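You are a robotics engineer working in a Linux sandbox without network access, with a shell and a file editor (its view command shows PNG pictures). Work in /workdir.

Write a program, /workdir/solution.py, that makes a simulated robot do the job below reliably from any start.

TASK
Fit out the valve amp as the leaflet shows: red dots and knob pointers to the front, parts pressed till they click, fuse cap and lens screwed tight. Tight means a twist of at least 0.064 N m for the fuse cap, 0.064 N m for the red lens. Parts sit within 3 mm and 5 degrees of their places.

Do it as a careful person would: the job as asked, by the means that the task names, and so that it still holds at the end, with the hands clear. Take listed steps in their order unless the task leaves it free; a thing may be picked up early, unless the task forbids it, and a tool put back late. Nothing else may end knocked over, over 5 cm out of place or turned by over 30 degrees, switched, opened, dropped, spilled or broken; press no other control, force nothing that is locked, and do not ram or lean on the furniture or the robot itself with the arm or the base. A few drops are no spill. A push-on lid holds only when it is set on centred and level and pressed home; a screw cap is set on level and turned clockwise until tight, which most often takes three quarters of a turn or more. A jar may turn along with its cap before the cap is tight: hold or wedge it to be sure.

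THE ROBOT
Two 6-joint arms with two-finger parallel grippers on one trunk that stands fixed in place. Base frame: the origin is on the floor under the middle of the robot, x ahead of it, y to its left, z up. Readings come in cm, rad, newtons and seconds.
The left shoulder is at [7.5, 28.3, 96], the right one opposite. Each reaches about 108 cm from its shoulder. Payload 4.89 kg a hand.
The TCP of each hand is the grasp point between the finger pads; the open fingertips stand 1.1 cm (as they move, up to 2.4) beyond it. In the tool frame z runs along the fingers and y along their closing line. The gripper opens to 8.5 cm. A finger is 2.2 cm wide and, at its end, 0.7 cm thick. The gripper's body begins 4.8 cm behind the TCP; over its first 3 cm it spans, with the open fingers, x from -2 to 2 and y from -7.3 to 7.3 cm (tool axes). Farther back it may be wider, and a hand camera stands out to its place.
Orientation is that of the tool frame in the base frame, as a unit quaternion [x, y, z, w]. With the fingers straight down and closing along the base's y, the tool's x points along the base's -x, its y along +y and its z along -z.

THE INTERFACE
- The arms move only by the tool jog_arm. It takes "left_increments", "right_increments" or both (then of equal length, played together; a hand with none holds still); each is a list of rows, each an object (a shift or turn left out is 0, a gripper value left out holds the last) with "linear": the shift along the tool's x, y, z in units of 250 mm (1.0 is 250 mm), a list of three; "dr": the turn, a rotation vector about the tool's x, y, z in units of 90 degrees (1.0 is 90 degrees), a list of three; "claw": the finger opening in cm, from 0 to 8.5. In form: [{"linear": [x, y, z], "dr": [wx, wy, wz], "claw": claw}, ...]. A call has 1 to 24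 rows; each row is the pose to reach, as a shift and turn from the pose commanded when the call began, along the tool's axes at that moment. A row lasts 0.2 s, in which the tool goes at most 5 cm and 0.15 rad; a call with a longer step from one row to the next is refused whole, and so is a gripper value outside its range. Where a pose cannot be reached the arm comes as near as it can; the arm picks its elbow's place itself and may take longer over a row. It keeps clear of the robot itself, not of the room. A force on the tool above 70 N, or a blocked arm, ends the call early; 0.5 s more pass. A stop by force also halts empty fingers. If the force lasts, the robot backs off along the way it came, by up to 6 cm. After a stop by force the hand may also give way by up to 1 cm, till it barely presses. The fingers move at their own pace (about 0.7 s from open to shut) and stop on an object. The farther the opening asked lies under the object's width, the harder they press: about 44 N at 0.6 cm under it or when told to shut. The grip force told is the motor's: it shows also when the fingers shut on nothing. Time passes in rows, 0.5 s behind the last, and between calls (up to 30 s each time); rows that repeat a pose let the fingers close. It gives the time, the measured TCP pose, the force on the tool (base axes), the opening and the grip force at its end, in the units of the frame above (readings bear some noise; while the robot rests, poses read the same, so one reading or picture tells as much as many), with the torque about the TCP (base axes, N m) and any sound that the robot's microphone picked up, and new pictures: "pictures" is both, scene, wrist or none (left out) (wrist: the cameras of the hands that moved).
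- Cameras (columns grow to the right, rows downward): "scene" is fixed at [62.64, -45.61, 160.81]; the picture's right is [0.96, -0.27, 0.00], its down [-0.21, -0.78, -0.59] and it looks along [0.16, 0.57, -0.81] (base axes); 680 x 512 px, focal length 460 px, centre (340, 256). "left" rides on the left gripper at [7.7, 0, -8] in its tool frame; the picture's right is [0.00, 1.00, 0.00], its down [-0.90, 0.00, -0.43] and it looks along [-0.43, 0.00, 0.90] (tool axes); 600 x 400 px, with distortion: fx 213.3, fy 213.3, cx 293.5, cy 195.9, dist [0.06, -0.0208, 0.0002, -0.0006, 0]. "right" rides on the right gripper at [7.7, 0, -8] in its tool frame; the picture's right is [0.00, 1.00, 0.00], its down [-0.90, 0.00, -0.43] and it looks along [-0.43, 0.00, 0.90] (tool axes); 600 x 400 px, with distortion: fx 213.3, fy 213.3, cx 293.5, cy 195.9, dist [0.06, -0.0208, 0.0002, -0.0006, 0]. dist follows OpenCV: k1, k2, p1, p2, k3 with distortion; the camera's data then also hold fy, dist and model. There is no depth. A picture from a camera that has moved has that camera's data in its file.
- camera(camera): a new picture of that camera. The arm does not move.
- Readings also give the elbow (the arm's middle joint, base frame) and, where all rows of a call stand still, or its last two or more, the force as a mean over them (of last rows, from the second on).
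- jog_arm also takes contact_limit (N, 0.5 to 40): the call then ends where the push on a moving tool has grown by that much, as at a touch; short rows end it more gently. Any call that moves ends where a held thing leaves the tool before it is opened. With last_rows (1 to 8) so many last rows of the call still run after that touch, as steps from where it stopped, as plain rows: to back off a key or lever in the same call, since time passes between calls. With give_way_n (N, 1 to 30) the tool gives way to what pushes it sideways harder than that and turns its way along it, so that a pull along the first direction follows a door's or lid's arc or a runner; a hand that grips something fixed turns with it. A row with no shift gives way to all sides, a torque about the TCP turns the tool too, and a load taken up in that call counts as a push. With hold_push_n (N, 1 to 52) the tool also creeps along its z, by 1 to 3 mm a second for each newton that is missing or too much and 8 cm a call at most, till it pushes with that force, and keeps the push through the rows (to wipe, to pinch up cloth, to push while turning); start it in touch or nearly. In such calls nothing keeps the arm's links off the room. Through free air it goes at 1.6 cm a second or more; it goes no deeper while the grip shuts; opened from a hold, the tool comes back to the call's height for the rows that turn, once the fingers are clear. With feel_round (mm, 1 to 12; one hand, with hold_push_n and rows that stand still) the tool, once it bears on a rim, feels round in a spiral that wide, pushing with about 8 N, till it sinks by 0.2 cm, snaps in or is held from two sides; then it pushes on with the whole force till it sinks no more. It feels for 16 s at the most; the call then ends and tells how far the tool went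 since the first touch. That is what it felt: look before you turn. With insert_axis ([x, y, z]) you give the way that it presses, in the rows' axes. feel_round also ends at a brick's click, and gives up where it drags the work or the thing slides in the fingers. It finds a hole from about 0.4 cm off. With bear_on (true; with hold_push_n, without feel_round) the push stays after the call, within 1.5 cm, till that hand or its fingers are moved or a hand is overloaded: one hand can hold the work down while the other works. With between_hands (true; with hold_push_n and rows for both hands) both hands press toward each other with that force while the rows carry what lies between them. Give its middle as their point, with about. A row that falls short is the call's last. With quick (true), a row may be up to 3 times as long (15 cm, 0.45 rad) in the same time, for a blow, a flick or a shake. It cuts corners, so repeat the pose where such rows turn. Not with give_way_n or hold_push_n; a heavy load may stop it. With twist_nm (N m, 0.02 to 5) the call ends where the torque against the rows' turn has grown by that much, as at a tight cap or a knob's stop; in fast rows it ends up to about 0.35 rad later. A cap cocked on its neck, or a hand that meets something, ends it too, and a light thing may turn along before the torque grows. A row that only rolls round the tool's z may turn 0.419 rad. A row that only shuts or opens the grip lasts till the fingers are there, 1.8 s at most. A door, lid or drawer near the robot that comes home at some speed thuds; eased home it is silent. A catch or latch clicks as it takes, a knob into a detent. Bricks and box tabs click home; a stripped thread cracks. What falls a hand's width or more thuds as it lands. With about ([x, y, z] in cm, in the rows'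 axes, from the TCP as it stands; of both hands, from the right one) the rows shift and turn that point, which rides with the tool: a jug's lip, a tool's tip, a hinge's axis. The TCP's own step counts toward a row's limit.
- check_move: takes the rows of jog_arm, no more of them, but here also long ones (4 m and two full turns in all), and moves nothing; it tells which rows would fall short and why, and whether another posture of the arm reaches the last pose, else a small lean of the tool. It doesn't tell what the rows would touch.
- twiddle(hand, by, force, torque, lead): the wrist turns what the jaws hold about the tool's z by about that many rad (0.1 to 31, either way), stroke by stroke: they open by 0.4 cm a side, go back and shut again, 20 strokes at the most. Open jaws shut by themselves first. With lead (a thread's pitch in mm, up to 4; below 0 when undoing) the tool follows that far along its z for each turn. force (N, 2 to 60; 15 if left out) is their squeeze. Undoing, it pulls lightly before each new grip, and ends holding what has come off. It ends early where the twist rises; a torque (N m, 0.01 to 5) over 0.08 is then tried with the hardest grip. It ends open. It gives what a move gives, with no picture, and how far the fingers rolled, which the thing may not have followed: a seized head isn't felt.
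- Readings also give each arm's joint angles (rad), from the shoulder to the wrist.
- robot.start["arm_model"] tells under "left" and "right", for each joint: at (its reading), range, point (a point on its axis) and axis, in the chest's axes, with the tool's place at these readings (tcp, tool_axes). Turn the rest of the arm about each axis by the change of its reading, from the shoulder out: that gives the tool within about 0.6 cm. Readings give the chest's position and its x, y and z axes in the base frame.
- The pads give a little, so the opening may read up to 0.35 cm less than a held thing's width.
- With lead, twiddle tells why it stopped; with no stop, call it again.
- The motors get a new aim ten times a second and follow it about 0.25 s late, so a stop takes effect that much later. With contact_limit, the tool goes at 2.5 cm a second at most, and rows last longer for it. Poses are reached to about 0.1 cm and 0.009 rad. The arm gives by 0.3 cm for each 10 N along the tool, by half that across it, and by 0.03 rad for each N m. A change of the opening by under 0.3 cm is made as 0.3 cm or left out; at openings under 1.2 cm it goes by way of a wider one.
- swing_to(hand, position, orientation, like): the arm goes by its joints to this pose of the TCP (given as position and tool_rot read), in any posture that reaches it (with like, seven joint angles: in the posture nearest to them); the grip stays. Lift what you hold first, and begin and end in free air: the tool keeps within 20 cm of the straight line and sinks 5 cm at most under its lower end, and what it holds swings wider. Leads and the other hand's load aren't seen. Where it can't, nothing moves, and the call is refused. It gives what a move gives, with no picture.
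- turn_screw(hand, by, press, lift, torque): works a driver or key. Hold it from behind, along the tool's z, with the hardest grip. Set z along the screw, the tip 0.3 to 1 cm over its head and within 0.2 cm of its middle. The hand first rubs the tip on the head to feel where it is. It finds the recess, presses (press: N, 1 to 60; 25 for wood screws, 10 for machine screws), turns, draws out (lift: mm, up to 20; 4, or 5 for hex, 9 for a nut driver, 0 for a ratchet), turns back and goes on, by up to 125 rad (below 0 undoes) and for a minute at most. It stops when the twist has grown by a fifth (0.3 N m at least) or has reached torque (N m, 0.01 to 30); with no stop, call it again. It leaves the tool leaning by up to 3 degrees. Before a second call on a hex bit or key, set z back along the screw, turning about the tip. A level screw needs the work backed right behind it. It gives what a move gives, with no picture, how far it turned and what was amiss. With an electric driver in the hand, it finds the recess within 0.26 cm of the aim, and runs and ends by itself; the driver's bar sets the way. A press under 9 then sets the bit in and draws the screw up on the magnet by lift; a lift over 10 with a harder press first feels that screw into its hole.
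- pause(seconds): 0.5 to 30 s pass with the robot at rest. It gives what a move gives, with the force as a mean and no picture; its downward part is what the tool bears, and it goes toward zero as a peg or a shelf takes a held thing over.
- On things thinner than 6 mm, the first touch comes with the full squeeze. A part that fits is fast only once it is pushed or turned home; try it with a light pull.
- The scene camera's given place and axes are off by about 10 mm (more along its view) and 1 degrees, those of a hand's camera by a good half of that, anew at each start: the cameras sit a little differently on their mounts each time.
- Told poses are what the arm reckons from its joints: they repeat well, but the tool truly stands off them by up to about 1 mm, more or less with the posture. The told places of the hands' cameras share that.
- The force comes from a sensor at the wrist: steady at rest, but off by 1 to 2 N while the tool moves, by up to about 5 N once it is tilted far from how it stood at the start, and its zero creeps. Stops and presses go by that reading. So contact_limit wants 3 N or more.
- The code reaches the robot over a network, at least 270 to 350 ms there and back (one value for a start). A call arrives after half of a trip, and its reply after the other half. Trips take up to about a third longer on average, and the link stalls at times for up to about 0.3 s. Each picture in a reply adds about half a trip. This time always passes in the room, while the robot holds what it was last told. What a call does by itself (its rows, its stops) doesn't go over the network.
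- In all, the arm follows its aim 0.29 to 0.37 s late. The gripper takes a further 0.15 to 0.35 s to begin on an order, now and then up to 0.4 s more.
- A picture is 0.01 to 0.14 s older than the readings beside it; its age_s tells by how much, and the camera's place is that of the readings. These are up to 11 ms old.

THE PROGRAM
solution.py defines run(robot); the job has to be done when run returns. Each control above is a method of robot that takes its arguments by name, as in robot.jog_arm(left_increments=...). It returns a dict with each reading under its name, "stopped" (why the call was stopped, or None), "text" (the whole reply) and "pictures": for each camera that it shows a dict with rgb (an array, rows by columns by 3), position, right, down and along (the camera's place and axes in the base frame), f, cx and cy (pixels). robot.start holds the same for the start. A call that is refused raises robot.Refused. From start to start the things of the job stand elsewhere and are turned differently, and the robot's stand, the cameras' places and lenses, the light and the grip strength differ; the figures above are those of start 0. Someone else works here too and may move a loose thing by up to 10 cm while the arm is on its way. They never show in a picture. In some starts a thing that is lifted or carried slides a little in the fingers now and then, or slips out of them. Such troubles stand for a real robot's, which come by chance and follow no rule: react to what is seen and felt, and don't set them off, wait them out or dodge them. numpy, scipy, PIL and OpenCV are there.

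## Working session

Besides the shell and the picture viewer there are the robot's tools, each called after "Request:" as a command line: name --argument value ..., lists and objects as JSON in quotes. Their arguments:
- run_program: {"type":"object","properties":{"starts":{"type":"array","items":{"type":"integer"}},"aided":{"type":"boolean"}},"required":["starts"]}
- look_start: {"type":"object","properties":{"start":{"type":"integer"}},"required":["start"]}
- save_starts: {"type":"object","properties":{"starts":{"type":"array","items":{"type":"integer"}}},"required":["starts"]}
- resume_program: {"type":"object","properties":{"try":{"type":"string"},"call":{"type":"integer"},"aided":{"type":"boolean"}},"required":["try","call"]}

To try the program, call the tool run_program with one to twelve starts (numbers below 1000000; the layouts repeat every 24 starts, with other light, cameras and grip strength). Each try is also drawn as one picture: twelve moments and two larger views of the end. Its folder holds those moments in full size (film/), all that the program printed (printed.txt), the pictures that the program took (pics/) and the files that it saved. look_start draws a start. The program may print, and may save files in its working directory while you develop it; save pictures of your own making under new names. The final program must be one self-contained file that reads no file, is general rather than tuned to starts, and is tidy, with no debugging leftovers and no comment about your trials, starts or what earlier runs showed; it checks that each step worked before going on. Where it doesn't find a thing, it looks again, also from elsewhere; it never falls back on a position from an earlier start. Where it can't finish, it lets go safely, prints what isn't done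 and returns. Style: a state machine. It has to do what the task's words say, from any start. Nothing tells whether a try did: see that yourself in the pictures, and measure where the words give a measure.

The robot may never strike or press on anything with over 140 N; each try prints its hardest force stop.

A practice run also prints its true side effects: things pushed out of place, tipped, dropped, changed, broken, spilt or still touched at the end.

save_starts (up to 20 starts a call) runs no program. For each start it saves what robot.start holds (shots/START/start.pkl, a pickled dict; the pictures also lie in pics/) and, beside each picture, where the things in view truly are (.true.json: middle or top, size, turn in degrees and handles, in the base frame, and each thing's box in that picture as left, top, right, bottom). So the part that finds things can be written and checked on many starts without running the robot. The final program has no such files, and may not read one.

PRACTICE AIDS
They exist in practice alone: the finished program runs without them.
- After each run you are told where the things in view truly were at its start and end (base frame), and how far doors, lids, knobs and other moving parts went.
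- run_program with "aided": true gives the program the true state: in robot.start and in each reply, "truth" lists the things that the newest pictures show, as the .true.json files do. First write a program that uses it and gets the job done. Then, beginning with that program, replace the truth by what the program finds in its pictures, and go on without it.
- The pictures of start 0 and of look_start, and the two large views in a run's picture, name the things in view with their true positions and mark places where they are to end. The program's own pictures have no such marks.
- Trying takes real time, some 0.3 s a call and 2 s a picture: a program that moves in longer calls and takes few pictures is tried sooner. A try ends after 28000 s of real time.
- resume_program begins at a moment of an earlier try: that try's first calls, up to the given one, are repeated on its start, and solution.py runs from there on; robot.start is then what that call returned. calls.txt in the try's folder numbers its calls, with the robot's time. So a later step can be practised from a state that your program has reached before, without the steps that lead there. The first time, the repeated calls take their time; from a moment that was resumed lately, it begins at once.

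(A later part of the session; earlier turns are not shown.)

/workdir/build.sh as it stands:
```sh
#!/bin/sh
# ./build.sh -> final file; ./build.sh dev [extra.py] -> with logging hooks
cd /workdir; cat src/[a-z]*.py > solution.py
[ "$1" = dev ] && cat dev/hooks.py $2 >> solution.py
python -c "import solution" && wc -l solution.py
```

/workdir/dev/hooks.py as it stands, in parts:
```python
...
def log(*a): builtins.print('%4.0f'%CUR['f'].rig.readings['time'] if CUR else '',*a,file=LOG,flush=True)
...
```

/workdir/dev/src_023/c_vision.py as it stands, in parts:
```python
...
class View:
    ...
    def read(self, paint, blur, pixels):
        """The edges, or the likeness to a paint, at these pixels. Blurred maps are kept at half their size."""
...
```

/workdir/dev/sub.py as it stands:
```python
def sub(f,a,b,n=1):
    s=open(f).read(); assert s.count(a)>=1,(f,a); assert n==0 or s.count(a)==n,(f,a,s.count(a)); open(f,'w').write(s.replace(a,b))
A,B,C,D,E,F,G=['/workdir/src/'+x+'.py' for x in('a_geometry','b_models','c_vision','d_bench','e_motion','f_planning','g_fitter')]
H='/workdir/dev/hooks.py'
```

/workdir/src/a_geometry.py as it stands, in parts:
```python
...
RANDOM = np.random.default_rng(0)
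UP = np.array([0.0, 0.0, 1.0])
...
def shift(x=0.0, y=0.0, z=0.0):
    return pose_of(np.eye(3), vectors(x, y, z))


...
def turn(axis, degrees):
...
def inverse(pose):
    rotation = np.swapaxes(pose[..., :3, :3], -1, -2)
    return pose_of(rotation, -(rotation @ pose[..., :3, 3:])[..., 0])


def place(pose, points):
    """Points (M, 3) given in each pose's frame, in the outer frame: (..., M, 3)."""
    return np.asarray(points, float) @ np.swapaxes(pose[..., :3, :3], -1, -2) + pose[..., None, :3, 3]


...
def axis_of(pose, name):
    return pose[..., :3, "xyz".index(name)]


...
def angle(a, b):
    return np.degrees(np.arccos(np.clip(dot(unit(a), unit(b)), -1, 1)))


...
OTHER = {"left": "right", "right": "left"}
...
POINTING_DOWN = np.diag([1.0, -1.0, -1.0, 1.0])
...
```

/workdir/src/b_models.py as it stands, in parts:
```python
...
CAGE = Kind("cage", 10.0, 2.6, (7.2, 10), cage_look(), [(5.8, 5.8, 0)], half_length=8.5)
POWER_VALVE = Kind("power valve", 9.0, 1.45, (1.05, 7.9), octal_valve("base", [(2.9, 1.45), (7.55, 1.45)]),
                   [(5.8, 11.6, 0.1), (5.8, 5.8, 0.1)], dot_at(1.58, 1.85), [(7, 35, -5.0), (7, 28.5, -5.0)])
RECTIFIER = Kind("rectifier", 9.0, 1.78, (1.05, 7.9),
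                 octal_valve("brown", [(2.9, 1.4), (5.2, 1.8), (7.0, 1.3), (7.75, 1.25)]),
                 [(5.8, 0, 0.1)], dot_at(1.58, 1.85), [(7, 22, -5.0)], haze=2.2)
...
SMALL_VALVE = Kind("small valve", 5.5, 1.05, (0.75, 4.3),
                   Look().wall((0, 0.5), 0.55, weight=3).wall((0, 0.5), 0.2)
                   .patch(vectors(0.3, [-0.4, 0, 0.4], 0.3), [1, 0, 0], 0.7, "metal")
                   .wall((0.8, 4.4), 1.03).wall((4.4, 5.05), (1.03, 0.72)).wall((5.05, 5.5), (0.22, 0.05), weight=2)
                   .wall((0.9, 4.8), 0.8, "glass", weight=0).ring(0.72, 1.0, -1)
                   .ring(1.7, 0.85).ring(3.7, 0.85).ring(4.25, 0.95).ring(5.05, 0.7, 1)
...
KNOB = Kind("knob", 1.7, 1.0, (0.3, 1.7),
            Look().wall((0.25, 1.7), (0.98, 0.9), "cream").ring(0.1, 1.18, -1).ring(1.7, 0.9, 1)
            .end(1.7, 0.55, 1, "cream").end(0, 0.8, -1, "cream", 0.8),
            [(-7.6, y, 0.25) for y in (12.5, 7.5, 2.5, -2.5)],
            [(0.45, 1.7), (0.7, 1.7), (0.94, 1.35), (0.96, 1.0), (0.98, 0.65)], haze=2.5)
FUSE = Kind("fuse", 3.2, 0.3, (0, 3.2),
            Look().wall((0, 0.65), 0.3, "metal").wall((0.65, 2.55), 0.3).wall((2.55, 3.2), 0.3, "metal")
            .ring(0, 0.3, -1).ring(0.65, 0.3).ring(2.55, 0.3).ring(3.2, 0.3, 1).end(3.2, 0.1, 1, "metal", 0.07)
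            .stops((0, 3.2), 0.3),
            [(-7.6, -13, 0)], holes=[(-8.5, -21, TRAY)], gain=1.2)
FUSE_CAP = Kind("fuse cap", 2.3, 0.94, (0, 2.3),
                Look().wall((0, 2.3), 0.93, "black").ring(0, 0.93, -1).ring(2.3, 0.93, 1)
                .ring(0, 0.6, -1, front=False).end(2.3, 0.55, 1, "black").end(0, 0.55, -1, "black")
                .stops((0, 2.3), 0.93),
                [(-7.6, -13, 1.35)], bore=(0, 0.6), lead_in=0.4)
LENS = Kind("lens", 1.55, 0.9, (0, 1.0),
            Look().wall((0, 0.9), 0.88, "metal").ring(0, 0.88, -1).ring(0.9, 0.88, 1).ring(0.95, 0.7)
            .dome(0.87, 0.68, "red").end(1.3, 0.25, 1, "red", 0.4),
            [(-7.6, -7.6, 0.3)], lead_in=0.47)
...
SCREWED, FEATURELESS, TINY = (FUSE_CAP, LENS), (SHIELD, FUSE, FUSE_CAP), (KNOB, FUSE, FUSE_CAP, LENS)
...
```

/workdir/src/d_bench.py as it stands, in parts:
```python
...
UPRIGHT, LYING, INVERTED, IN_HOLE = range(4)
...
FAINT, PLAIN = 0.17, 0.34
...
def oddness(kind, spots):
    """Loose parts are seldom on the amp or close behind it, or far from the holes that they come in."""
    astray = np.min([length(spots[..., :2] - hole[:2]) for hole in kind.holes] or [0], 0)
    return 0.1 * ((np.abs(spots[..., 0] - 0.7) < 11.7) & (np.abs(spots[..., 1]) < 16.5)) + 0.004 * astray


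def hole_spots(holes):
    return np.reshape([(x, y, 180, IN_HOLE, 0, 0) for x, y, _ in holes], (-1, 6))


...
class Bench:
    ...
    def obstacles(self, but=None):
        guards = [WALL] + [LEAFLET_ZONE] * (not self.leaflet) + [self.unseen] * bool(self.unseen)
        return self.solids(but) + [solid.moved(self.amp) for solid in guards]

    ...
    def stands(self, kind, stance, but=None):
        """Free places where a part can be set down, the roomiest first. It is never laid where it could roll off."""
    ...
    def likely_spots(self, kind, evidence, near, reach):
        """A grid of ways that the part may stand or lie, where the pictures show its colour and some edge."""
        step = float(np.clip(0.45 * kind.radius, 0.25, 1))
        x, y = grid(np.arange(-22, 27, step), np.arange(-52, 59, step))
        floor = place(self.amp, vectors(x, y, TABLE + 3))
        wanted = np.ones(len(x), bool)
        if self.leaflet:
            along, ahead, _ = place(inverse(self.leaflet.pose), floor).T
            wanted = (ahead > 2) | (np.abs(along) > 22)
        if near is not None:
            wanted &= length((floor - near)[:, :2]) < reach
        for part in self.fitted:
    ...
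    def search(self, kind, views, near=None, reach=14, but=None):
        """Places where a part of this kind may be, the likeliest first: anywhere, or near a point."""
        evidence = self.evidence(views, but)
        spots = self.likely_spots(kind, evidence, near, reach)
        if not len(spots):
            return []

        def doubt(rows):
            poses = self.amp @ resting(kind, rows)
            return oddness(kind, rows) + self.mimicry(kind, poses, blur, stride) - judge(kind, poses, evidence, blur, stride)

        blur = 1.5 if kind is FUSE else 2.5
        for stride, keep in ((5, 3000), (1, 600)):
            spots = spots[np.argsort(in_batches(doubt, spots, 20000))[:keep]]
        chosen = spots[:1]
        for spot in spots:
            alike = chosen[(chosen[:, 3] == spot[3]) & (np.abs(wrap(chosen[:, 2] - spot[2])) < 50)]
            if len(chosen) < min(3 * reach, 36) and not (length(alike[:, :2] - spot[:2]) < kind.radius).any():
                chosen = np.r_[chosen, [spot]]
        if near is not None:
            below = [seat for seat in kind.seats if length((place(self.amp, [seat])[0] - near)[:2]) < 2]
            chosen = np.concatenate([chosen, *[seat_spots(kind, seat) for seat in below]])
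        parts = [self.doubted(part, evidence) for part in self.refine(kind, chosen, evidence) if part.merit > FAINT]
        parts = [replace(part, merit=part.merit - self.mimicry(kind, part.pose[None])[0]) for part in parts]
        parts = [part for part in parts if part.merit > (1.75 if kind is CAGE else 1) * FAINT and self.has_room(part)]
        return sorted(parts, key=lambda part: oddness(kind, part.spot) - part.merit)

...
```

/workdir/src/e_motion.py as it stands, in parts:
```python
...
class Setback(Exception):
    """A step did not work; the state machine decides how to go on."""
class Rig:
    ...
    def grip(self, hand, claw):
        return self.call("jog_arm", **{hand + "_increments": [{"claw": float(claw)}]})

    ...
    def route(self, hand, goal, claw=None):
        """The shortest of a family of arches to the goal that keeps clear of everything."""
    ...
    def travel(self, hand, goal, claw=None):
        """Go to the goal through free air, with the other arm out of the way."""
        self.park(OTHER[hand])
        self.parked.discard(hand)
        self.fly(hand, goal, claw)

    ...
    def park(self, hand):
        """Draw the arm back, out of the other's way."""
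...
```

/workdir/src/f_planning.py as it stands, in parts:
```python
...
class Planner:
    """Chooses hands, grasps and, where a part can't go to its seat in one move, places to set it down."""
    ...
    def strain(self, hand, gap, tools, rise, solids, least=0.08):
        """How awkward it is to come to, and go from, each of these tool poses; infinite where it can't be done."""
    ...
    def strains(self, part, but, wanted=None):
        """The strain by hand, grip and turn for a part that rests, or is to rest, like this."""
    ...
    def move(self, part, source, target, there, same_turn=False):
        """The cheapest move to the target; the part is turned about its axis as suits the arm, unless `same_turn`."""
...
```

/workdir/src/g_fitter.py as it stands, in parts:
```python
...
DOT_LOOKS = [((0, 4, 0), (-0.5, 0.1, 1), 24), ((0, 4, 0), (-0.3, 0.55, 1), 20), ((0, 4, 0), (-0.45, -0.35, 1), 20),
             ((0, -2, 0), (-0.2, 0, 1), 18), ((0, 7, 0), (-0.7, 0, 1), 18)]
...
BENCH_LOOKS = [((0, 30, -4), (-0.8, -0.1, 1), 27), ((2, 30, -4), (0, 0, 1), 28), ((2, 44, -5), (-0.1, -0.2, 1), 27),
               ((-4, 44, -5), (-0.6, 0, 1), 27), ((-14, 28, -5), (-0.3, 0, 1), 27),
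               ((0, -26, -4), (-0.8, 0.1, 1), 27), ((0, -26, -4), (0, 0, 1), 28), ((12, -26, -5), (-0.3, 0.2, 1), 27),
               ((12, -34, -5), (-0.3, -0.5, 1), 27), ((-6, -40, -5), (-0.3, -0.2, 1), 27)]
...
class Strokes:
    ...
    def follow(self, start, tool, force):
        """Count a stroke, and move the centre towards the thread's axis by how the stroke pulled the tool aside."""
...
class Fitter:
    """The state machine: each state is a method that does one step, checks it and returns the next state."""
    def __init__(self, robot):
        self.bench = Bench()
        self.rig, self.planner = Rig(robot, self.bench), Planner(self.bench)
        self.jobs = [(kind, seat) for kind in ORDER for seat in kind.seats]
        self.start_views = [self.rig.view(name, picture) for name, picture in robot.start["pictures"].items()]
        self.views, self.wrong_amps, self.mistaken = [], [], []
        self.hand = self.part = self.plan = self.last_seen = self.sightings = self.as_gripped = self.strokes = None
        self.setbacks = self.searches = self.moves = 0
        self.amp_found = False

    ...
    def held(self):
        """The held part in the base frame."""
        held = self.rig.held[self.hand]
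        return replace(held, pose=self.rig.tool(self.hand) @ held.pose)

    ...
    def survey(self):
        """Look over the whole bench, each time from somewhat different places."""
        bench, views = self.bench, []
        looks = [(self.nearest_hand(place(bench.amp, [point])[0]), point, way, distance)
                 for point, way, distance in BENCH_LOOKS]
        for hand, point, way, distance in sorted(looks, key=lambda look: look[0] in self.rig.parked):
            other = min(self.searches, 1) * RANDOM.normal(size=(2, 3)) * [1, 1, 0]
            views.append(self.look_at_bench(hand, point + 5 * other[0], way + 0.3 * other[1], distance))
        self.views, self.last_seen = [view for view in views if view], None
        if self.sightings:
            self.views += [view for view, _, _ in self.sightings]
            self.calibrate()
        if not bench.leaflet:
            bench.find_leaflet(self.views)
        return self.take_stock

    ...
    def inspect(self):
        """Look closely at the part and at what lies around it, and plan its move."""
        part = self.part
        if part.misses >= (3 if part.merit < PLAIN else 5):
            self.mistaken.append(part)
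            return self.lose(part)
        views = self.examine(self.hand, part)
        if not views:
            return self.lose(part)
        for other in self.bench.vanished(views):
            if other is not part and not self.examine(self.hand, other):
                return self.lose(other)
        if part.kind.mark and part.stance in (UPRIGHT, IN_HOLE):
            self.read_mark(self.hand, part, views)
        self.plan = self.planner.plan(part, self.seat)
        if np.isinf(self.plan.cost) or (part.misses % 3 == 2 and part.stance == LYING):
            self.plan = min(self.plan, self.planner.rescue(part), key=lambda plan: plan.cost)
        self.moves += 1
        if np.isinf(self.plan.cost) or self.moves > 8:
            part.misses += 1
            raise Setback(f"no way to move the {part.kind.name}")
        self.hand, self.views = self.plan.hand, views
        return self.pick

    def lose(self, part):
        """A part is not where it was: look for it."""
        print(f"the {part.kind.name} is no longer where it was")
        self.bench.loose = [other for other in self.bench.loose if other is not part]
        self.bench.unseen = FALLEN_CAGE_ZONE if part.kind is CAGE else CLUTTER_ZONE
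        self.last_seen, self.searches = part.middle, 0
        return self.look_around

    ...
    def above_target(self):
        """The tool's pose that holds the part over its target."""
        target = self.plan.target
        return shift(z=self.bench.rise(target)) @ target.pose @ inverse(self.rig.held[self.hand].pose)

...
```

```bash
cd /workdir && python - <<'E'
exec(open('dev/sub.py').read())
sub(D,'part.merit > (1.75 if kind is CAGE else 1) * FAINT and','part.merit > least_merit(kind, part.spot) and')
sub(D,'''def hole_spots(holes):''','''def least_merit(kind, spot):
    """The cage's bars are easily mimicked, and so is a cream knob on the amp's cream plate."""
    return FAINT * (1.75 if kind is CAGE else 2 if kind is KNOB and oddness(kind, spot) else 1)


def hole_spots(holes):''')
sub(D,'np.arange(-22, 27, step)','np.arange(-22, 32 if self.backdrop else 27, step)')
sub(G,'''            self.mistaken = []
        can''','''            self.mistaken, bench.backdrop = [], []
        can''')
sub(G,'''            self.mistaken.append(part)
            return self.lose(part)
''','''            self.mistaken.append(part)
            self.lose(part)
            return self.survey
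''')
sub(G,'''                 for point, way, distance in BENCH_LOOKS]''','''                 for point, way, distance in BENCH_LOOKS + ([] if self.sightings else DOT_LOOKS[1:4])]''')
E
cat > dev/x_tiny.py <<'E'
def setup(f):
    CUR['rng']=rng=np.random.default_rng(int(abs(f.start_views[0].told).sum()*1000))
    big=(POWER_VALVE,RECTIFIER,SMALL_VALVE)[rng.integers(3)]
    f.jobs=[(big,big.seats[0]),(KNOB,KNOB.seats[3]),(FUSE,FUSE.seats[0]),(FUSE_CAP,FUSE_CAP.seats[0]),(LENS,LENS.seats[0])]
_carry=Fitter.carry
def carry(self):
    rig,h,rng=self.rig,self.hand,CUR['rng']; k=self.held.kind
    if CUR.get('dropped')==len(self.jobs) or k is KNOB: return _carry(self)
    CUR['dropped']=len(self.jobs); rig.park(OTHER[h]); rig.parked.discard(h)
    if k in TINY:
        S=self.bench.stands(k,LYING); T=np.array([shift(*S[rng.integers(len(S))].middle+[0,0,rng.uniform(4,7)])@turn('z',rng.uniform(0,360))@turn('y',rng.uniform(30,55))@POINTING_DOWN for _ in range(200)])
        T=T[np.isfinite(self.planner.strain(h,2,T,2,self.bench.obstacles(),.8))]; rig.travel(h,T[0])
    else:
        path=rig.route(h,self.above_target()); rig.follow(h,path[:int(rng.uniform(24,42))],2.6)
    p=self.held; log('DROP',k.name,place(inverse(self.bench.amp),[p.middle])[0],'tilt%.0f'%angle(axis_of(p.pose,'z'),UP))
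    rig.grip(h,self.plan.width+.9); rig.grip(h,max(self.plan.width-.8,0))
    raise Setback('dropped')
Fitter.carry=carry
_plan0=Planner.plan
def plan(self,part,seat):
    if part.kind is KNOB and not CUR.get('inv'):
        CUR['tries']=CUR.get('tries',0)+1; src=self.strains(part,part)
        for st in (INVERTED,LYING) if CUR['tries']<4 else ():
            P=min([self.move(part,src,s,self.strains(s,part)+RANDOM.uniform(0,3)) for s in self.bench.stands(KNOB,st,part)],key=lambda p:p.cost)
            if np.isfinite(P.cost): CUR['inv']=st==INVERTED; log('FORCE',st); return P
    return _plan0(self,part,seat)
Planner.plan=plan
E
sed -n '/^_give_up=/,$p' dev/x_drop.py >> dev/x_tiny.py; ./build.sh dev dev/x_tiny.py
```

```text
2443 solution.py
```

Request:
run_program --starts '[31,26,29,32,33,35,38,64]' --aided true

```text
start 31: the program ran to its end; ended at 4017 s after 1961 calls; force stops 1, the hardest at 70 N; side effects: none; picture: runs/028_start31/film.png
truly, at the start (base frame, cm): mains fuse middle [68.0, -17.5, 76.1], turned -90.0 degrees; black power valve middle [83.5, 38.5, 79.2], turned -65.0 degrees; black power valve middle [83.5, 32.0, 79.2], turned -120.0 degrees; brown rectifier valve middle [83.5, 25.5, 79.2], turned -75.0 degrees; can capacitor middle [65.8, 47.7, 75.6], turned 159.0 degrees; can capacitor middle [69.6, 28.1, 77.0], turned -94.0 degrees; small valve middle [68.5, 38.0, 77.5], turned -70.0 degrees; valve shield middle [93.8, -21.3, 75.4], turned 166.0 degrees; small valve middle [68.5, 32.0, 77.5], turned -115.0 degrees; valve shield middle [93.1, -28.5, 75.4], turned -12.0 degrees; small valve middle [71.2, 21.2, 75.5], turned 116.0 degrees; valve shield middle [85.4, -22.7, 75.9], turned 165.0 degrees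; cream knob middle [79.3, -16.5, 75.3], turned -60.0 degrees; cream knob middle [79.3, -21.9, 75.3], turned -130.0 degrees; cream knob middle [79.3, -27.3, 75.3], turned -105.0 degrees; cream knob middle [73.8, -16.5, 75.3], turned -40.0 degrees
truly, at the end (base frame, cm): mains fuse middle [77.5, 29.3, 76.0], turned 111.0 degrees; black power valve middle [83.4, 44.7, 79.2], turned -64.0 degrees; black power valve middle [83.5, 38.2, 79.2], turned -119.0 degrees; brown rectifier valve middle [83.6, 31.7, 79.2], turned -74.0 degrees; can capacitor middle [67.2, 51.6, 75.6], turned 70.0 degrees; can capacitor middle [69.6, 34.0, 77.0], turned -92.0 degrees; small valve middle [74.9, 21.7, 82.7], turned -108.0 degrees; valve shield middle [93.8, -21.3, 75.4], turned 166.0 degrees; small valve middle [78.6, 34.7, 76.7], turned -92.0 degrees; valve shield middle [93.6, -27.5, 75.4], turned 79.0 degrees; small valve middle [71.3, 27.4, 75.5], turned 116.0 degrees; valve shield middle [86.6, -16.5, 75.9], turned 166.0 degrees; cream knob middle [80.3, -10.4, 75.3], turned -59.0 degrees; cream knob middle [80.4, -15.8, 75.3], turned -129.0 degrees; cream knob middle [80.5, -21.2, 75.3], turned -104.0 degrees; cream knob middle [69.5, 7.0, 80.8], turned -89.0 degrees
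SKIP fuse
SKIP lens
END notes 0 fitted 5 t 4016.5 cpu567 MB 518

start 26: the program ran to its end; ended at 4863 s after 2416 calls; force stops 0; side effects: none; picture: runs/028_start26/film.png
truly, at the start (base frame, cm): mains fuse middle [68.0, -12.5, 76.1], turned -90.0 degrees; black power valve middle [83.5, 43.5, 79.2], turned -65.0 degrees; black power valve middle [83.5, 37.0, 79.2], turned -120.0 degrees; brown rectifier valve middle [83.5, 30.5, 79.2], turned -75.0 degrees; can capacitor middle [87.9, 53.5, 75.6], turned -60.0 degrees; can capacitor middle [79.2, 52.1, 75.6], turned 155.0 degrees; small valve middle [68.5, 43.0, 77.5], turned -70.0 degrees; valve shield middle [84.2, -19.2, 75.9], turned 82.0 degrees; small valve middle [68.5, 37.0, 77.5], turned -115.0 degrees; valve shield middle [91.5, -14.0, 75.4], turned -76.0 degrees; small valve middle [68.5, 31.0, 77.5], turned -60.0 degrees; valve shield middle [94.0, -25.6, 75.4], turned 60.0 degrees; cream knob middle [79.3, -11.5, 75.3], turned -60.0 degrees; cream knob middle [79.3, -16.9, 75.3], turned -130.0 degrees; cream knob middle [79.3, -22.3, 75.3], turned -105.0 degrees; cream knob middle [73.8, -11.5, 75.3], turned -40.0 degrees
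truly, at the end (base frame, cm): black power valve middle [82.3, 20.1, 84.3], turned -90.0 degrees; black power valve middle [83.5, 37.0, 79.2], turned -120.0 degrees; brown rectifier valve middle [83.5, 30.5, 79.2], turned -75.0 degrees; can capacitor middle [87.9, 53.5, 75.6], turned -60.0 degrees; can capacitor middle [79.2, 52.1, 75.6], turned 155.0 degrees; small valve middle [68.5, 43.0, 77.5], turned -70.0 degrees; valve shield middle [87.3, -17.0, 75.9], turned 180.0 degrees; small valve middle [68.5, 37.0, 77.5], turned -115.0 degrees; valve shield middle [91.5, -14.0, 75.4], turned -76.0 degrees; small valve middle [68.5, 31.0, 77.5], turned -60.0 degrees; valve shield middle [94.0, -25.6, 75.4], turned 60.0 degrees; cream knob middle [79.3, -11.5, 75.3], turned -60.0 degrees; cream knob middle [79.3, -16.7, 75.3], turned -128.0 degrees; cream knob middle [78.8, -21.2, 75.3], turned -115.0 degrees; cream knob middle [68.9, 6.0, 80.8], turned -89.0 degrees; fuse cap middle [68.9, -4.5, 82.2], turned 18.0 degrees
SKIP fuse
SKIP lens
END notes 0 fitted 5 t 4862.5 cpu533 MB 568

start 29: the program ran to its end; ended at 2912 s after 1667 calls; force stops 0; side effects: none; picture: runs/028_start29/film.png
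truly, at the start (base frame, cm): mains fuse middle [68.0, -2.5, 76.1], turned -90.0 degrees; black power valve middle [83.5, 53.5, 79.2], turned -65.0 degrees; black power valve middle [83.5, 47.0, 79.2], turned -120.0 degrees; brown rectifier valve middle [83.5, 40.5, 79.2], turned -75.0 degrees; can capacitor middle [70.3, 62.1, 75.6], turned -8.0 degrees; can capacitor middle [81.8, 63.7, 75.6], turned 167.0 degrees; small valve middle [68.5, 53.0, 77.5], turned -70.0 degrees; valve shield middle [85.3, -1.5, 77.4], turned -90.0 degrees; small valve middle [68.5, 47.0, 77.5], turned -115.0 degrees; valve shield middle [67.3, -11.4, 75.9], turned -156.0 degrees; small valve middle [68.5, 41.0, 77.5], turned -60.0 degrees; valve shield middle [68.9, -6.0, 75.9], turned 4.0 degrees; cream knob middle [79.3, -1.5, 75.3], turned -60.0 degrees; cream knob middle [79.3, -6.9, 75.3], turned -130.0 degrees; cream knob middle [79.3, -12.3, 75.3], turned -105.0 degrees; cream knob middle [73.8, -1.5, 75.3], turned -40.0 degrees
truly, at the end (base frame, cm): black power valve middle [83.6, 53.5, 79.2], turned -65.0 degrees; black power valve middle [83.6, 47.0, 79.2], turned -120.0 degrees; brown rectifier valve middle [83.6, 40.5, 79.2], turned -75.0 degrees; can capacitor middle [70.3, 62.1, 75.6], turned -8.0 degrees; can capacitor middle [81.8, 63.7, 75.6], turned 167.0 degrees; small valve middle [68.6, 53.0, 77.5], turned -70.0 degrees; valve shield middle [85.3, -1.5, 77.4], turned -90.0 degrees; small valve middle [74.6, 30.7, 82.6], turned -89.0 degrees; valve shield middle [67.1, -11.3, 75.9], turned 159.0 degrees; small valve middle [72.8, 34.2, 82.4], turned -80.0 degrees; valve shield middle [68.9, -5.7, 75.9], turned 91.0 degrees; cream knob middle [79.3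, -1.5, 75.3], turned -60.0 degrees; cream knob middle [79.3, -6.9, 75.3], turned -130.0 degrees; cream knob middle [79.3, -12.3, 75.3], turned -105.0 degrees; cream knob middle [69.0, 16.0, 80.8], turned -90.0 degrees; fuse cap middle [68.9, 5.5, 82.2], turned -140.0 degrees
END notes 0 fitted 5 t 2911.9 cpu94 MB 475

start 32: the program ran to its end; ended at 3084 s after 1546 calls; force stops 0; side effects: none; picture: runs/028_start32/film.png
truly, at the start (base frame, cm): mains fuse middle [73.0, -7.5, 76.1], turned -90.0 degrees; black power valve middle [88.5, 48.5, 79.2], turned -65.0 degrees; black power valve middle [88.5, 42.0, 79.2], turned -120.0 degrees; brown rectifier valve middle [88.5, 35.5, 79.2], turned -75.0 degrees; can capacitor middle [81.3, 58.8, 75.6], turned 13.0 degrees; can capacitor middle [69.6, 57.7, 75.6], turned 83.0 degrees; small valve middle [73.5, 48.0, 77.5], turned -70.0 degrees; valve shield middle [97.9, -19.1, 75.4], turned 25.0 degrees; small valve middle [73.5, 42.0, 77.5], turned -115.0 degrees; valve shield middle [89.8, -8.8, 75.9], turned -3.0 degrees; small valve middle [73.5, 36.0, 77.5], turned -60.0 degrees; valve shield middle [73.1, -15.0, 75.9], turned 172.0 degrees; cream knob middle [85.4, -7.4, 75.3], turned 87.0 degrees; cream knob middle [84.3, -11.9, 75.3], turned -130.0 degrees; cream knob middle [84.3, -17.3, 75.3], turned -105.0 degrees; cream knob middle [78.8, -6.5, 75.3], turned -40.0 degrees
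truly, at the end (base frame, cm): black power valve middle [88.5, 48.5, 79.2], turned -65.0 degrees; black power valve middle [88.5, 42.0, 79.2], turned -120.0 degrees; brown rectifier valve middle [88.5, 35.5, 79.2], turned -75.0 degrees; can capacitor middle [81.3, 58.8, 75.6], turned 13.0 degrees; can capacitor middle [69.6, 57.7, 75.6], turned 83.0 degrees; small valve middle [79.5, 25.7, 82.6], turned -90.0 degrees; valve shield middle [97.9, -19.1, 75.4], turned 25.0 degrees; small valve middle [73.5, 42.0, 77.5], turned -115.0 degrees; valve shield middle [89.8, -9.1, 75.9], turned -91.0 degrees; small valve middle [77.6, 38.0, 75.5], turned -177.0 degrees; valve shield middle [72.9, -15.3, 75.9], turned -116.0 degrees; cream knob middle [85.4, -7.4, 75.3], turned 87.0 degrees; cream knob middle [84.3, -11.9, 75.3], turned -130.0 degrees; cream knob middle [84.3, -17.3, 75.3], turned -105.0 degrees; cream knob middle [73.9, 11.0, 80.8], turned -91.0 degrees; fuse cap middle [73.9, 0.5, 82.2], turned -44.0 degrees
SKIP lens
END notes 0 fitted 5 t 3084.0 cpu305 MB 538

start 33: the program ran to its end; ended at 4714 s after 2640 calls; force stops 0; side effects: none; picture: runs/028_start33/film.png
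truly, at the start (base frame, cm): black power valve middle [83.5, 48.5, 79.2], turned -65.0 degrees; black power valve middle [83.5, 42.0, 79.2], turned -120.0 degrees; brown rectifier valve middle [83.5, 35.5, 79.2], turned -75.0 degrees; can capacitor middle [70.9, 56.6, 75.6], turned 157.0 degrees; can capacitor middle [62.1, 41.0, 75.6], turned 178.0 degrees; small valve middle [68.5, 48.0, 77.5], turned -70.0 degrees; valve shield middle [86.2, -10.0, 75.9], turned 106.0 degrees; small valve middle [68.5, 42.0, 77.5], turned -115.0 degrees; valve shield middle [92.1, -22.7, 75.4], turned -89.0 degrees; small valve middle [68.5, 36.0, 77.5], turned -60.0 degrees; valve shield middle [95.4, -13.8, 75.4], turned -120.0 degrees; cream knob middle [79.3, -6.5, 75.3], turned -60.0 degrees; cream knob middle [79.3, -11.9, 75.3], turned -130.0 degrees; cream knob middle [79.3, -17.3, 75.3], turned -105.0 degrees; cream knob middle [73.8, -6.5, 75.3], turned -40.0 degrees; fuse cap middle [73.5, -11.9, 75.6], turned -90.0 degrees
truly, at the end (base frame, cm): mains fuse middle [71.5, -9.8, 74.8], turned 164.0 degrees; black power valve middle [82.7, 44.9, 79.2], turned -66.0 degrees; black power valve middle [82.6, 38.4, 79.2], turned -121.0 degrees; brown rectifier valve middle [76.3, 8.0, 81.4], turned -68.0 degrees; can capacitor middle [70.9, 56.6, 75.6], turned 157.0 degrees; can capacitor middle [60.5, 41.0, 75.6], turned 179.0 degrees; small valve middle [67.7, 44.6, 77.5], turned -71.0 degrees; valve shield middle [84.5, -13.6, 75.9], turned 174.0 degrees; small valve middle [67.6, 38.6, 77.5], turned -116.0 degrees; valve shield middle [92.1, -22.7, 75.4], turned -89.0 degrees; small valve middle [67.6, 32.6, 77.5], turned -61.0 degrees; valve shield middle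 [95.4, -13.8, 75.4], turned -120.0 degrees; cream knob middle [77.7, -10.0, 75.3], turned -61.0 degrees; cream knob middle [77.6, -15.4, 75.3], turned -131.0 degrees; cream knob middle [82.0, -18.5, 75.5], turned 169.0 degrees; cream knob middle [67.5, 7.6, 80.8], turned -91.0 degrees
SKIP rectifier
SKIP fuse
SKIP lens
END notes 0 fitted 4 t 4713.7 cpu431 MB 454

start 35: the program ran to its end; ended at 4024 s after 2148 calls; force stops 0; side effects: none; picture: runs/028_start35/film.png
truly, at the start (base frame, cm): mains fuse middle [68.0, -2.5, 76.1], turned -90.0 degrees; black power valve middle [83.5, 53.5, 79.2], turned -65.0 degrees; black power valve middle [83.5, 47.0, 79.2], turned -120.0 degrees; brown rectifier valve middle [83.5, 40.5, 79.2], turned -75.0 degrees; can capacitor middle [77.9, 66.8, 75.6], turned 124.0 degrees; can capacitor middle [73.6, 60.8, 75.7], turned -162.0 degrees; small valve middle [68.5, 53.0, 77.5], turned -70.0 degrees; valve shield middle [86.5, -10.3, 75.9], turned -19.0 degrees; small valve middle [68.5, 47.0, 77.5], turned -115.0 degrees; valve shield middle [91.0, -2.8, 75.4], turned -90.0 degrees; small valve middle [68.5, 41.0, 77.5], turned -60.0 degrees; valve shield middle [92.7, -16.8, 75.4], turned 24.0 degrees; cream knob middle [79.3, -1.5, 75.3], turned -60.0 degrees; cream knob middle [79.3, -6.9, 75.3], turned -130.0 degrees; cream knob middle [79.3, -12.3, 75.3], turned -105.0 degrees; cream knob middle [73.8, -1.5, 75.3], turned -40.0 degrees
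truly, at the end (base frame, cm): black power valve middle [82.4, 30.0, 84.4], turned -75.0 degrees; black power valve middle [83.6, 47.0, 79.2], turned -96.0 degrees; brown rectifier valve middle [83.5, 40.5, 79.2], turned -75.0 degrees; can capacitor middle [77.9, 66.8, 75.6], turned 124.0 degrees; can capacitor middle [73.6, 60.8, 75.7], turned -161.0 degrees; small valve middle [68.6, 53.0, 77.5], turned -70.0 degrees; valve shield middle [86.6, -10.3, 75.9], turned -18.0 degrees; small valve middle [68.5, 47.0, 77.5], turned -115.0 degrees; valve shield middle [91.0, -2.8, 75.4], turned -90.0 degrees; small valve middle [68.5, 41.0, 77.5], turned -60.0 degrees; valve shield middle [92.7, -16.8, 75.4], turned 24.0 degrees; cream knob middle [79.3, -1.5, 75.3], turned -60.0 degrees; cream knob middle [79.3, -6.9, 75.3], turned -130.0 degrees; cream knob middle [79.3, -12.3, 75.3], turned -105.0 degrees; cream knob middle [69.0, 16.0, 80.8], turned -88.0 degrees; fuse cap middle [68.9, 5.5, 82.2], turned -48.0 degrees
SKIP lens
END notes 0 fitted 5 t 4023.6 cpu366 MB 507

start 38: the program ran to its end; ended at 2268 s after 1119 calls; force stops 0; side effects: none; picture: runs/028_start38/film.png
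truly, at the start (base frame, cm): mains fuse middle [73.0, -12.5, 76.1], turned -90.0 degrees; black power valve middle [88.5, 43.5, 79.2], turned -65.0 degrees; black power valve middle [88.5, 37.0, 79.2], turned -120.0 degrees; brown rectifier valve middle [88.5, 30.5, 79.2], turned -75.0 degrees; can capacitor middle [77.2, 43.8, 76.1], turned 2.0 degrees; can capacitor middle [84.9, 52.8, 75.6], turned 175.0 degrees; small valve middle [73.5, 43.0, 77.5], turned -70.0 degrees; valve shield middle [90.8, -13.1, 75.9], turned -31.0 degrees; small valve middle [73.5, 37.0, 77.5], turned -115.0 degrees; valve shield middle [73.3, -21.8, 75.9], turned -31.0 degrees; small valve middle [73.5, 31.0, 77.5], turned -60.0 degrees; valve shield middle [96.1, -17.4, 75.4], turned -12.0 degrees; cream knob middle [84.3, -11.5, 75.3], turned -60.0 degrees; cream knob middle [84.3, -16.9, 75.3], turned -130.0 degrees; cream knob middle [84.3, -22.3, 75.3], turned -105.0 degrees; cream knob middle [78.8, -11.5, 75.3], turned -40.0 degrees
truly, at the end (base frame, cm): mains fuse middle [76.5, 32.1, 74.8], turned 178.0 degrees; black power valve middle [92.7, 28.1, 76.8], turned -53.0 degrees; black power valve middle [87.3, 20.1, 84.3], turned -92.0 degrees; brown rectifier valve middle [88.5, 30.5, 79.2], turned -75.0 degrees; can capacitor middle [77.2, 43.8, 76.1], turned 2.0 degrees; can capacitor middle [84.9, 52.8, 75.6], turned 175.0 degrees; small valve middle [73.5, 43.0, 77.5], turned -70.0 degrees; valve shield middle [90.8, -13.1, 75.9], turned -31.0 degrees; small valve middle [73.5, 37.0, 77.5], turned -115.0 degrees; valve shield middle [73.3, -21.8, 75.9], turned -31.0 degrees; small valve middle [73.5, 31.0, 77.5], turned -60.0 degrees; valve shield middle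 [96.1, -17.4, 75.4], turned -12.0 degrees; cream knob middle [84.3, -11.5, 75.3], turned -60.0 degrees; cream knob middle [84.3, -16.9, 75.3], turned -130.0 degrees; cream knob middle [84.3, -22.3, 75.3], turned -105.0 degrees; cream knob middle [73.9, 6.0, 80.8], turned -91.0 degrees
SKIP fuse
END notes 0 fitted 5 t 2267.7 cpu252 MB 491

start 64: the program ran to its end; ended at 2483 s after 1347 calls; force stops 0; side effects: none; picture: runs/028_start64/film.png
truly, at the start (base frame, cm): mains fuse middle [35.7, -60.5, 76.1], turned -135.0 degrees; black power valve middle [86.3, -31.8, 79.2], turned -110.0 degrees; black power valve middle [81.7, -36.4, 79.2], turned -165.0 degrees; brown rectifier valve middle [77.1, -41.0, 79.2], turned -120.0 degrees; can capacitor middle [90.4, -22.1, 75.6], turned -45.0 degrees; can capacitor middle [89.0, -14.3, 75.6], turned -135.0 degrees; small valve middle [75.3, -21.6, 77.5], turned -115.0 degrees; valve shield middle [46.0, -75.0, 75.9], turned 52.0 degrees; small valve middle [71.1, -25.8, 77.5], turned -160.0 degrees; valve shield middle [48.8, -83.0, 75.4], turned 21.0 degrees; small valve middle [66.8, -30.1, 77.5], turned -105.0 degrees; valve shield middle [40.9, -89.7, 75.4], turned -115.0 degrees; cream knob middle [44.4, -67.7, 75.3], turned -105.0 degrees; cream knob middle [40.6, -71.6, 75.3], turned -175.0 degrees; cream knob middle [36.8, -75.4, 75.3], turned -150.0 degrees; cream knob middle [40.5, -63.9, 75.3], turned -85.0 degrees
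truly, at the end (base frame, cm): black power valve middle [86.3, -31.8, 79.2], turned -110.0 degrees; black power valve middle [81.7, -36.4, 79.2], turned -163.0 degrees; brown rectifier valve middle [60.7, -55.7, 84.3], turned -134.0 degrees; can capacitor middle [90.4, -22.1, 75.6], turned -45.0 degrees; can capacitor middle [89.0, -14.3, 75.6], turned -135.0 degrees; small valve middle [75.3, -21.6, 77.5], turned -115.0 degrees; valve shield middle [46.0, -75.0, 75.9], turned 52.0 degrees; small valve middle [71.1, -25.8, 77.5], turned -160.0 degrees; valve shield middle [48.8, -83.0, 75.4], turned 21.0 degrees; small valve middle [66.8, -30.0, 77.5], turned -105.0 degrees; valve shield middle [40.9, -89.7, 75.4], turned -115.0 degrees; cream knob middle [44.4, -67.7, 75.3], turned -105.0 degrees; cream knob middle [49.4, -48.0, 80.8], turned -134.0 degrees; cream knob middle [36.8, -75.4, 75.3], turned -150.0 degrees; cream knob middle [40.5, -63.8, 75.3], turned -85.0 degrees; fuse cap middle [42.0, -55.4, 82.2], turned -48.0 degrees
SKIP lens
END notes 0 fitted 5 t 2482.5 cpu244 MB 510
```

```bash
cd /workdir && cat > dev/brief.sh <<'E'
#!/bin/sh
# brief.sh run from to
awk -v a=${2:-0} -v b=${3:-99999} '$1>=a && $1<=b' /workdir/runs/$1/log.txt | grep -v "stroke\|tighten\|stock\|  amp \|rolls\| mark \|  held \|call 0.06" | sed 's/the force on the tool change//; s/  */ /g; s/ERR/E/; s/\[ /[/g' | cut -c1-${W:-105}
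E
chmod +x dev/brief.sh; dev/brief.sh 028_start31 0 2300 | head -150
```

```text
 111 exam r 2 lens [-3.4 -30.6 0. 0. 0. 0. ] m0.39 
 122 exam r 2 small valve [-8.1 28.4 180. 3. 0. 0. ] m0.34 E[-0.05 -0.03 0.07] tilt0 yaw24.9
 126 plan 23.1 right tilt45 lean45 tip3.1 w 2.1 -> [1.5 25. 180. 1. 0. 0. ]
 151 DROP small valve [1.52 25. 0.69] tilt90
 155 ## carry: dropped
 157 ## the small valve is no longer where it was
 211 exam r 6 small valve [2.1 25.2 540.7 1. -0.2 -5.9] m0.31 E[0.1 -0. -0.1] tilt91
 223 exam r 2 small valve [-7.9 34.5 180. 3. -0. 0. ] m0.34 E[0.12 0.03 0.06] tilt0 yaw-20.1
 223 plan 6.4 right tilt30 lean30 tip2.1 w 2.1 -> None
 253 call 4.5 F [-0.2 -1.5 2.1] M0.160 gap 1.99 over0.02 
 270 press 7@0.01 13@0.01 18@-0.00 23@-0.08 1@-0.09 click
 274 ## small valve fitted
 285 exam r 2 knob [-2.6 -20. 0. 0. -0.1 0. ] m0.50 E[0.05 0.02 0.01] tilt0 yaw129.9
 316 FORCE 1
 316 plan 10.7 right tilt45 lean45 tip1.0 w 2.0 -> [-9.5 33. 270. 1. 0. 0. ]
 356 call 4.5 F [-1.2 -1.4 0.7] M-0.040 gap 1.97 over0.40 
 379 exam r 3 knob [-9.6 33. 270.6 1. 0. 0. ] m0.28 E[0.12 0.08 0.01] tilt90
 379 FORCE 1
 379 plan 7.2 right tilt75 lean21 tip1.4 w 2.0 -> [1.5 20. 270. 1. 0. 0. ]
 413 call 4.5 F [0.5 -1. 2.4] M0.090 gap 1.99 over-0.03 
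 432 exam r 3 knob [1.3 20. 268.3 1. 0. 0. ] m0.25 E[-0.03 0.01 0.01] tilt90
 432 FORCE 1
 432 plan 6.6 right tilt75 lean21 tip1.4 w 2.0 -> [-9.5 33. 270. 1. 0. 0. ]
 468 call 4.5 F [-0.6 -1. 2.4] M0.060 gap 1.99 over-0.01 
 490 exam r 3 knob [-9.6 33. 271. 1. 0. 0. ] m0.24 E[0. 0.09 0.01] tilt90
 490 plan 15.1 right tilt45 lean47 tip1.0 w 2.0 -> [-9.5 -28. 180. 0. 0. 0. ]
 526 call 4.5 F [1.2 -1.6 0.7] M0.190 gap 1.99 over0.01 
 541 exam r 2 knob [-9.5 -27.9 180. 0. -0. 0. ] m0.47 E[0.1 0.06 0.02] tilt0 yaw-12.1
 547 plan 4.4 right tilt15 lean15 tip0.9 w 2.0 -> None
 574 call 4.5 F [-0.2 -1.4 1.4] M0.070 gap 1.97 over0.07 
 589 press 6@0.07 14@0.05 20@0.04 27@0.04 32@-0.11 1@-0.11 click
 594 ## knob fitted
 603 exam r 2 fuse [-8.4 -21. 180. 3. 0. 0. ] m0.26 E[0.07 0.06 0.02] tilt0
 603 plan 3.0 right tilt0 lean0 tip2.0 w 0.6 -> None
 627 DROP fuse [2.64 21.84 0.49] tilt41
 631 ## carry: dropped
 633 ## the fuse is no longer where it was
 667 exam r 3 fuse [-5.1 18.6 208.8 1. 0. 0. ] m0.30 E[-5.78 -1.76 -1.19] tilt90
 684 exam r 3 fuse [-5.3 18.6 212.3 1. 0. 0. ] m0.29 E[-5.91 -1.8 -1.19] tilt90
 684 ## inspect: no way to move the fuse
 702 exam r 3 fuse [-5.2 18.7 210.6 1. 0. 0. ] m0.28 E[-5.88 -1.68 -1.19] tilt90
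 702 ## inspect: no way to move the fuse
 718 exam r 3 fuse [-5.2 18.5 210.6 1. 0. 0. ] m0.20 E[-5.83 -1.83 -1.19] tilt90
 718 ## inspect: no way to move the fuse
 718 ## the fuse is no longer where it was
 802 exam r 0 fuse [-19.5 5.7 0. 0. 0. 0. ] m0.27 
 822 exam r 0 fuse [-19.5 11.2 0. 0. 0. 0. ] m0.28 
 842 exam r 0 fuse [-19.5 5.7 0. 0. -0. 0. ] m0.27 
 862 exam r 0 fuse [-19.5 5.3 0. 2. -0. 0. ] m0.26 
 882 exam r 0 fuse [-19.6 6.2 0. 0. 0. 0. ] m0.26 
 902 exam r 0 fuse [-19.5 8.2 0. 0. 0. 0. ] m0.26 
 992 exam r 0 fuse [-8.6 -19.3 181. 1. -0. -0.4] m0.22 
1025 exam r 0 fuse [-9.9 -21.6 90.5 1. 0. -0.1] m0.20 
1054 exam r 3 fuse [-10.3 -26. 91.9 1. 0. 0. ] m0.20 
1073 exam r 3 fuse [-10.2 -26. 99.8 1. 0. 0. ] m0.24 
1073 plan 34.3 right tilt45 lean45 tip-0.4 w 0.6 -> [-10. 33. 270. 1. 0. 0.]
1094 ## pick: missed the fuse
1112 exam r 3 fuse [-10.2 -26. 99.6 1. 0. 0. ] m0.24 
1112 plan 35.4 right tilt45 lean45 tip-0.4 w 0.6 -> [-10. 33. 270. 1. 0. 0.]
1131 ## pick: missed the fuse
1150 exam r 3 fuse [-10.2 -26. 97.9 1. 0. 0. ] m0.21 
1150 plan 5.0 right tilt90 lean0 tip1.6 w 3.2 -> [-3.5 -20. 180. 1. 0. 0. ]
1172 ## pick: missed the fuse
1172 ## the fuse is no longer where it was
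1260 exam r 0 fuse [-3.9 16.7 202.4 1. 0. -1.2] m0.37 E[-4.52 -3.72 -1.16] tilt90
1285 exam r 0 fuse [-19.5 6.7 0. 0. 0. 0. ] m0.27 
1307 exam r 0 fuse [-19.5 7.9 0. 0. 0. 0. ] m0.27 
1334 exam r 3 fuse [-5.1 18.8 210.4 1. 0. 0. ] m0.25 E[-5.73 -1.62 -1.19] tilt90
1358 exam r 3 fuse [-5.1 18.7 211.9 1. 0. 0. ] m0.26 E[-5.79 -1.64 -1.19] tilt90
1358 ## inspect: no way to move the fuse
1376 exam r 3 fuse [-5.3 18.6 210.4 1. 0. 0. ] m0.26 E[-5.94 -1.75 -1.19] tilt90
1376 ## inspect: no way to move the fuse
1393 exam r 3 fuse [-5.2 18.6 210. 1. 0. 0. ] m0.32 E[-5.9 -1.81 -1.19] tilt90
1393 ## inspect: no way to move the fuse
1393 ## the fuse is no longer where it was
1476 exam r 0 fuse [-19.9 6.1 0. 0. 0. 0. ] m0.26 
1498 exam r 0 fuse [-19.9 11.1 0. 0. -0. 0. ] m0.28 
1519 exam r 0 fuse [-19.9 7.9 0. 0. 0. 0. ] m0.27 
1540 exam r 0 fuse [-19.9 11.1 0. 0. -0. 0. ] m0.28 
1561 exam r 0 fuse [-19.8 7.5 0. 0. -0. 0. ] m0.26 
1583 exam r 0 fuse [-19.9 6.1 0. 0. 0. 0. ] m0.26 
1735 exam r 0 fuse [-19.4 1.3 0. 0. 0. 0. ] m0.26 
1755 exam r 0 fuse [-19.4 -0.1 0. 2. -0. 0. ] m0.25 
1774 exam r 0 fuse [-19.4 1.4 0. 0. 0. 0. ] m0.26 
1794 exam r 0 fuse [-19.4 1.4 0. 0. 0. 0. ] m0.26 
1814 exam r 0 fuse [-19.4 1.3 0. 0. -0. 0. ] m0.26 
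1835 exam r 0 fuse [-19.4 1.8 0. 0. 0. 0. ] m0.26 
1926 exam r 3 fuse [-10. -24.6 1.3 1. 0. 0. ] m0.21 
1945 exam r 3 fuse [-10. -24.7 2. 1. 0. 0. ] m0.22 
1945 plan 16.8 right tilt45 lean45 tip2.0 w 0.6 -> None
1968 ## pick: missed the fuse
1988 exam r 3 fuse [-10.1 -24.6 1.1 1. 0. 0. ] m0.20 
1988 plan 18.1 right tilt45 lean45 tip2.0 w 0.6 -> None
2011 ## pick: missed the fuse
2032 exam r 3 fuse [-10.1 -24.6 1.3 1. 0. 0. ] m0.21 
2032 plan 8.4 right tilt90 lean0 tip1.1 w 0.6 -> [-10. 33. 90. 1. 0. 0.]
2053 ## pick: missed the fuse
2053 ## the fuse is no longer where it was
2142 exam r 0 fuse [-17.9 1.2 101. 1. -0. -0.9] m0.26 
2163 exam r 0 fuse [-19.5 3.5 0. 2. -0. 0. ] m0.25 
2183 exam r 0 fuse [-19.5 3.9 0. 0. 0. 0. ] m0.25 
2209 exam r 3 fuse [-5.6 18.6 27.4 1. -0.2 -9.9] m0.33 E[-6.26 -1.75 -1.39] tilt90
2229 exam r 3 fuse [-5.2 18.6 26.5 1. -0.2 -9.9] m0.35 E[-5.89 -1.8 -1.4 ] tilt90
2229 ## inspect: no way to move the fuse
2229 SKIP fuse
2243 exam r 2 fuse cap [-2.9 -25.4 0. 0. -0.1 0. ] m0.44 E[0.05 0.03 0.01] tilt0
2243 plan 2.2 right tilt0 lean0 tip0.6 w 1.88 -> None
2271 DROP fuse cap [-2.85 -22.3 -0.39] tilt30
2275 ## carry: dropped
2277 ## the fuse cap is no longer where it was
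```

```bash
cd /workdir && head -3 runs/028_start31/log.txt | cut -c1-200; dev/brief.sh 028_start31 2280 | head -60
```

```text
  78   amp [76.52  3.51 79.71] -0.07 ['right'] True
 111   exam r 2 lens [ -3.4 -30.6   0.    0.    0.    0. ] m0.39 
 111   stock cag50 rec42 pow44 pow41 cap48 cap41 kno54 kno54 kno50 kno48 fus53 len39 shi48 shi48 shi40 sma40 sma39 sma40 fus30
2308 exam r 2 fuse cap [-2.4 -21.9 0. 0. -0. 0. ] m0.46 E[-0. 0.02 0.03] tilt0
2308 plan 2.3 right tilt0 lean0 tip0.5 w 1.88 -> None
2334 call 4.5 F [0.1 -0.1 0.9] M0.020 gap 1.87 over0.20 
2523 ## fuse cap fitted
2532 exam r 2 lens [-3.4 -30.6 0. 0. 0. 0. ] m0.38 
2532 plan 3.8 right tilt0 lean0 tip0.1 w 1.8 -> None
2558 DROP lens [-3.8 -21.91 0.78] tilt30
2561 ## carry: dropped
2563 ## the lens is no longer where it was
2621 exam r 3 lens [-5.7 -24.9 404.4 1. 0. 0. ] m0.20 
2644 exam r 0 lens [-5.7 -24.9 404.4 1. 0. 0. ] m0.20 
2644 ## the lens is no longer where it was
2697 exam r 3 lens [6.5 -13.9 234.9 0. 0. 13.4] m0.30 
2709 exam r 2 lens [8.5 -16.2 453.3 1. 0. 0. ] m0.27 
2709 plan 10.7 right tilt138 lean48 tip0.2 w 1.8 -> [-9.5 32. 0. 1. 0. 0. ]
2719 ## pick: the lens does not show at its place
2735 exam r 3 lens [10.5 -14.7 178.2 1. 0. 0. ] m0.45 
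2735 plan 6.7 right tilt108 lean7 tip0.2 w 1.8 -> [-9.5 32. 90. 1. 0. 0. ]
2754 ## pick: missed the lens
2775 exam r 0 lens [10.5 -14.7 178.2 1. 0. 0. ] m0.45 
2775 ## the lens is no longer where it was
2819 exam r 0 lens [11.2 -19.1 168.7 1. -0. 0.3] m0.24 
2848 exam r 4 lens [20.7 -4.8 173.7 1. -0.3 21.4] m0.29 
2848 ## inspect: no way to move the lens
2901 exam r 6 lens [20.8 -4.5 166.8 1. -0.3 23.5] m0.36 
2901 ## inspect: no way to move the lens
2922 exam r 3 lens [20.8 -4.5 167. 1. -0.2 25.4] m0.31 
2922 ## inspect: no way to move the lens
2922 ## the lens is no longer where it was
3005 exam r 0 lens [-19.6 18.1 178.7 1. -0. 3.5] m0.28 
3029 exam r 4 lens [7.3 24.2 273.3 1. 0. 0. ] m0.28 
3042 exam r 0 lens [7.3 24.2 273.3 1. 0. 0. ] m0.28 
3042 ## the lens is no longer where it was
3089 exam r 3 lens [11.1 36. 182. 1. -0.1 12.2] m0.23 
3104 exam r 3 lens [11.3 40.4 175.3 1. 0. 0. ] m0.31 
3122 exam r 0 rectifier [7. 22. 180. 3. 0. 0.] m0.42 E[0.38 -6.2 0.04] tilt0 yaw-17.1
3122 ## the rectifier is no longer where it was
3237 exam r 2 rectifier [7.1 41.5 0. 0. 0.2 0. ] m0.19 E[0.52 13.34 -0.52] tilt0 yaw162.9
3249 exam r 2 lens [10.9 35.6 41.7 1. 0. 0. ] m0.23 
3258 exam r 2 power valve [6.7 28.2 180. 3. -0. 0. ] m0.21 E[0.28 -6.54 -0.02] tilt0 yaw27.9
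3258 ## inspect: no way to move the lens
3294 exam r 4 lens [9. 35.6 178.3 1. 0. 0. ] m0.21 
3310 exam r 3 capacitor [-9.3 48. 338.2 1. 0. -1.9] m0.43 E[0.08 -0.04 0.06] tilt90
3325 call F [-1.3 -1.8 -0.2] M-0.020 gap 8.47 pop None
3326 exam r 0 small valve [2.1 25.2 540.7 1. -0.2 -5.9] m0.31 E[0.5 -6. -0.1] tilt91
3326 ## the small valve is no longer where it was
3367 exam r 3 small valve [-9.8 31. 167.6 1. 0.1 3.3] m0.24 E[-4.16 7.23 1.1 ] tilt90
3381 exam r 3 lens [8.1 35.6 175.2 1. 0. 0. ] m0.37 
3404 exam r 0 capacitor [-6.9 24.7 176.6 1. 0. 1.7] m0.41 E[0.43 -5.71 0.02] tilt90
3404 ## the capacitor is no longer where it was
3591 exam r 0 capacitor [-19.7 9.6 83.4 1. 0.1 -2.9] m0.18 E[-12.34 -20.76 -1.33] tilt90
3617 exam r 4 lens [7.7 35. 161. 1. 0. 0. ] m0.18 
3617 ## inspect: no way to move the lens
3653 exam r 6 lens [7.5 34.8 158.1 1. 0. 0. ] m0.31 
3653 ## inspect: no way to move the lens
3653 ## the lens is no longer where it was
3739 exam r 0 capacitor [-19.6 3. 84.3 1. -0. -2.8] m0.19 E[-12.27 -27.37 -1.4 ] tilt90
3755 exam r 0 lens [-20. 15.9 179. 1. -0.1 3.5] m0.30 
3797 exam r 0 lens [-18.1 5.9 2.2 1. 0. -7.7] m0.31 
3818 exam r 3 lens [19. -13.4 76. 1. 0. 0. ] m0.32 
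```

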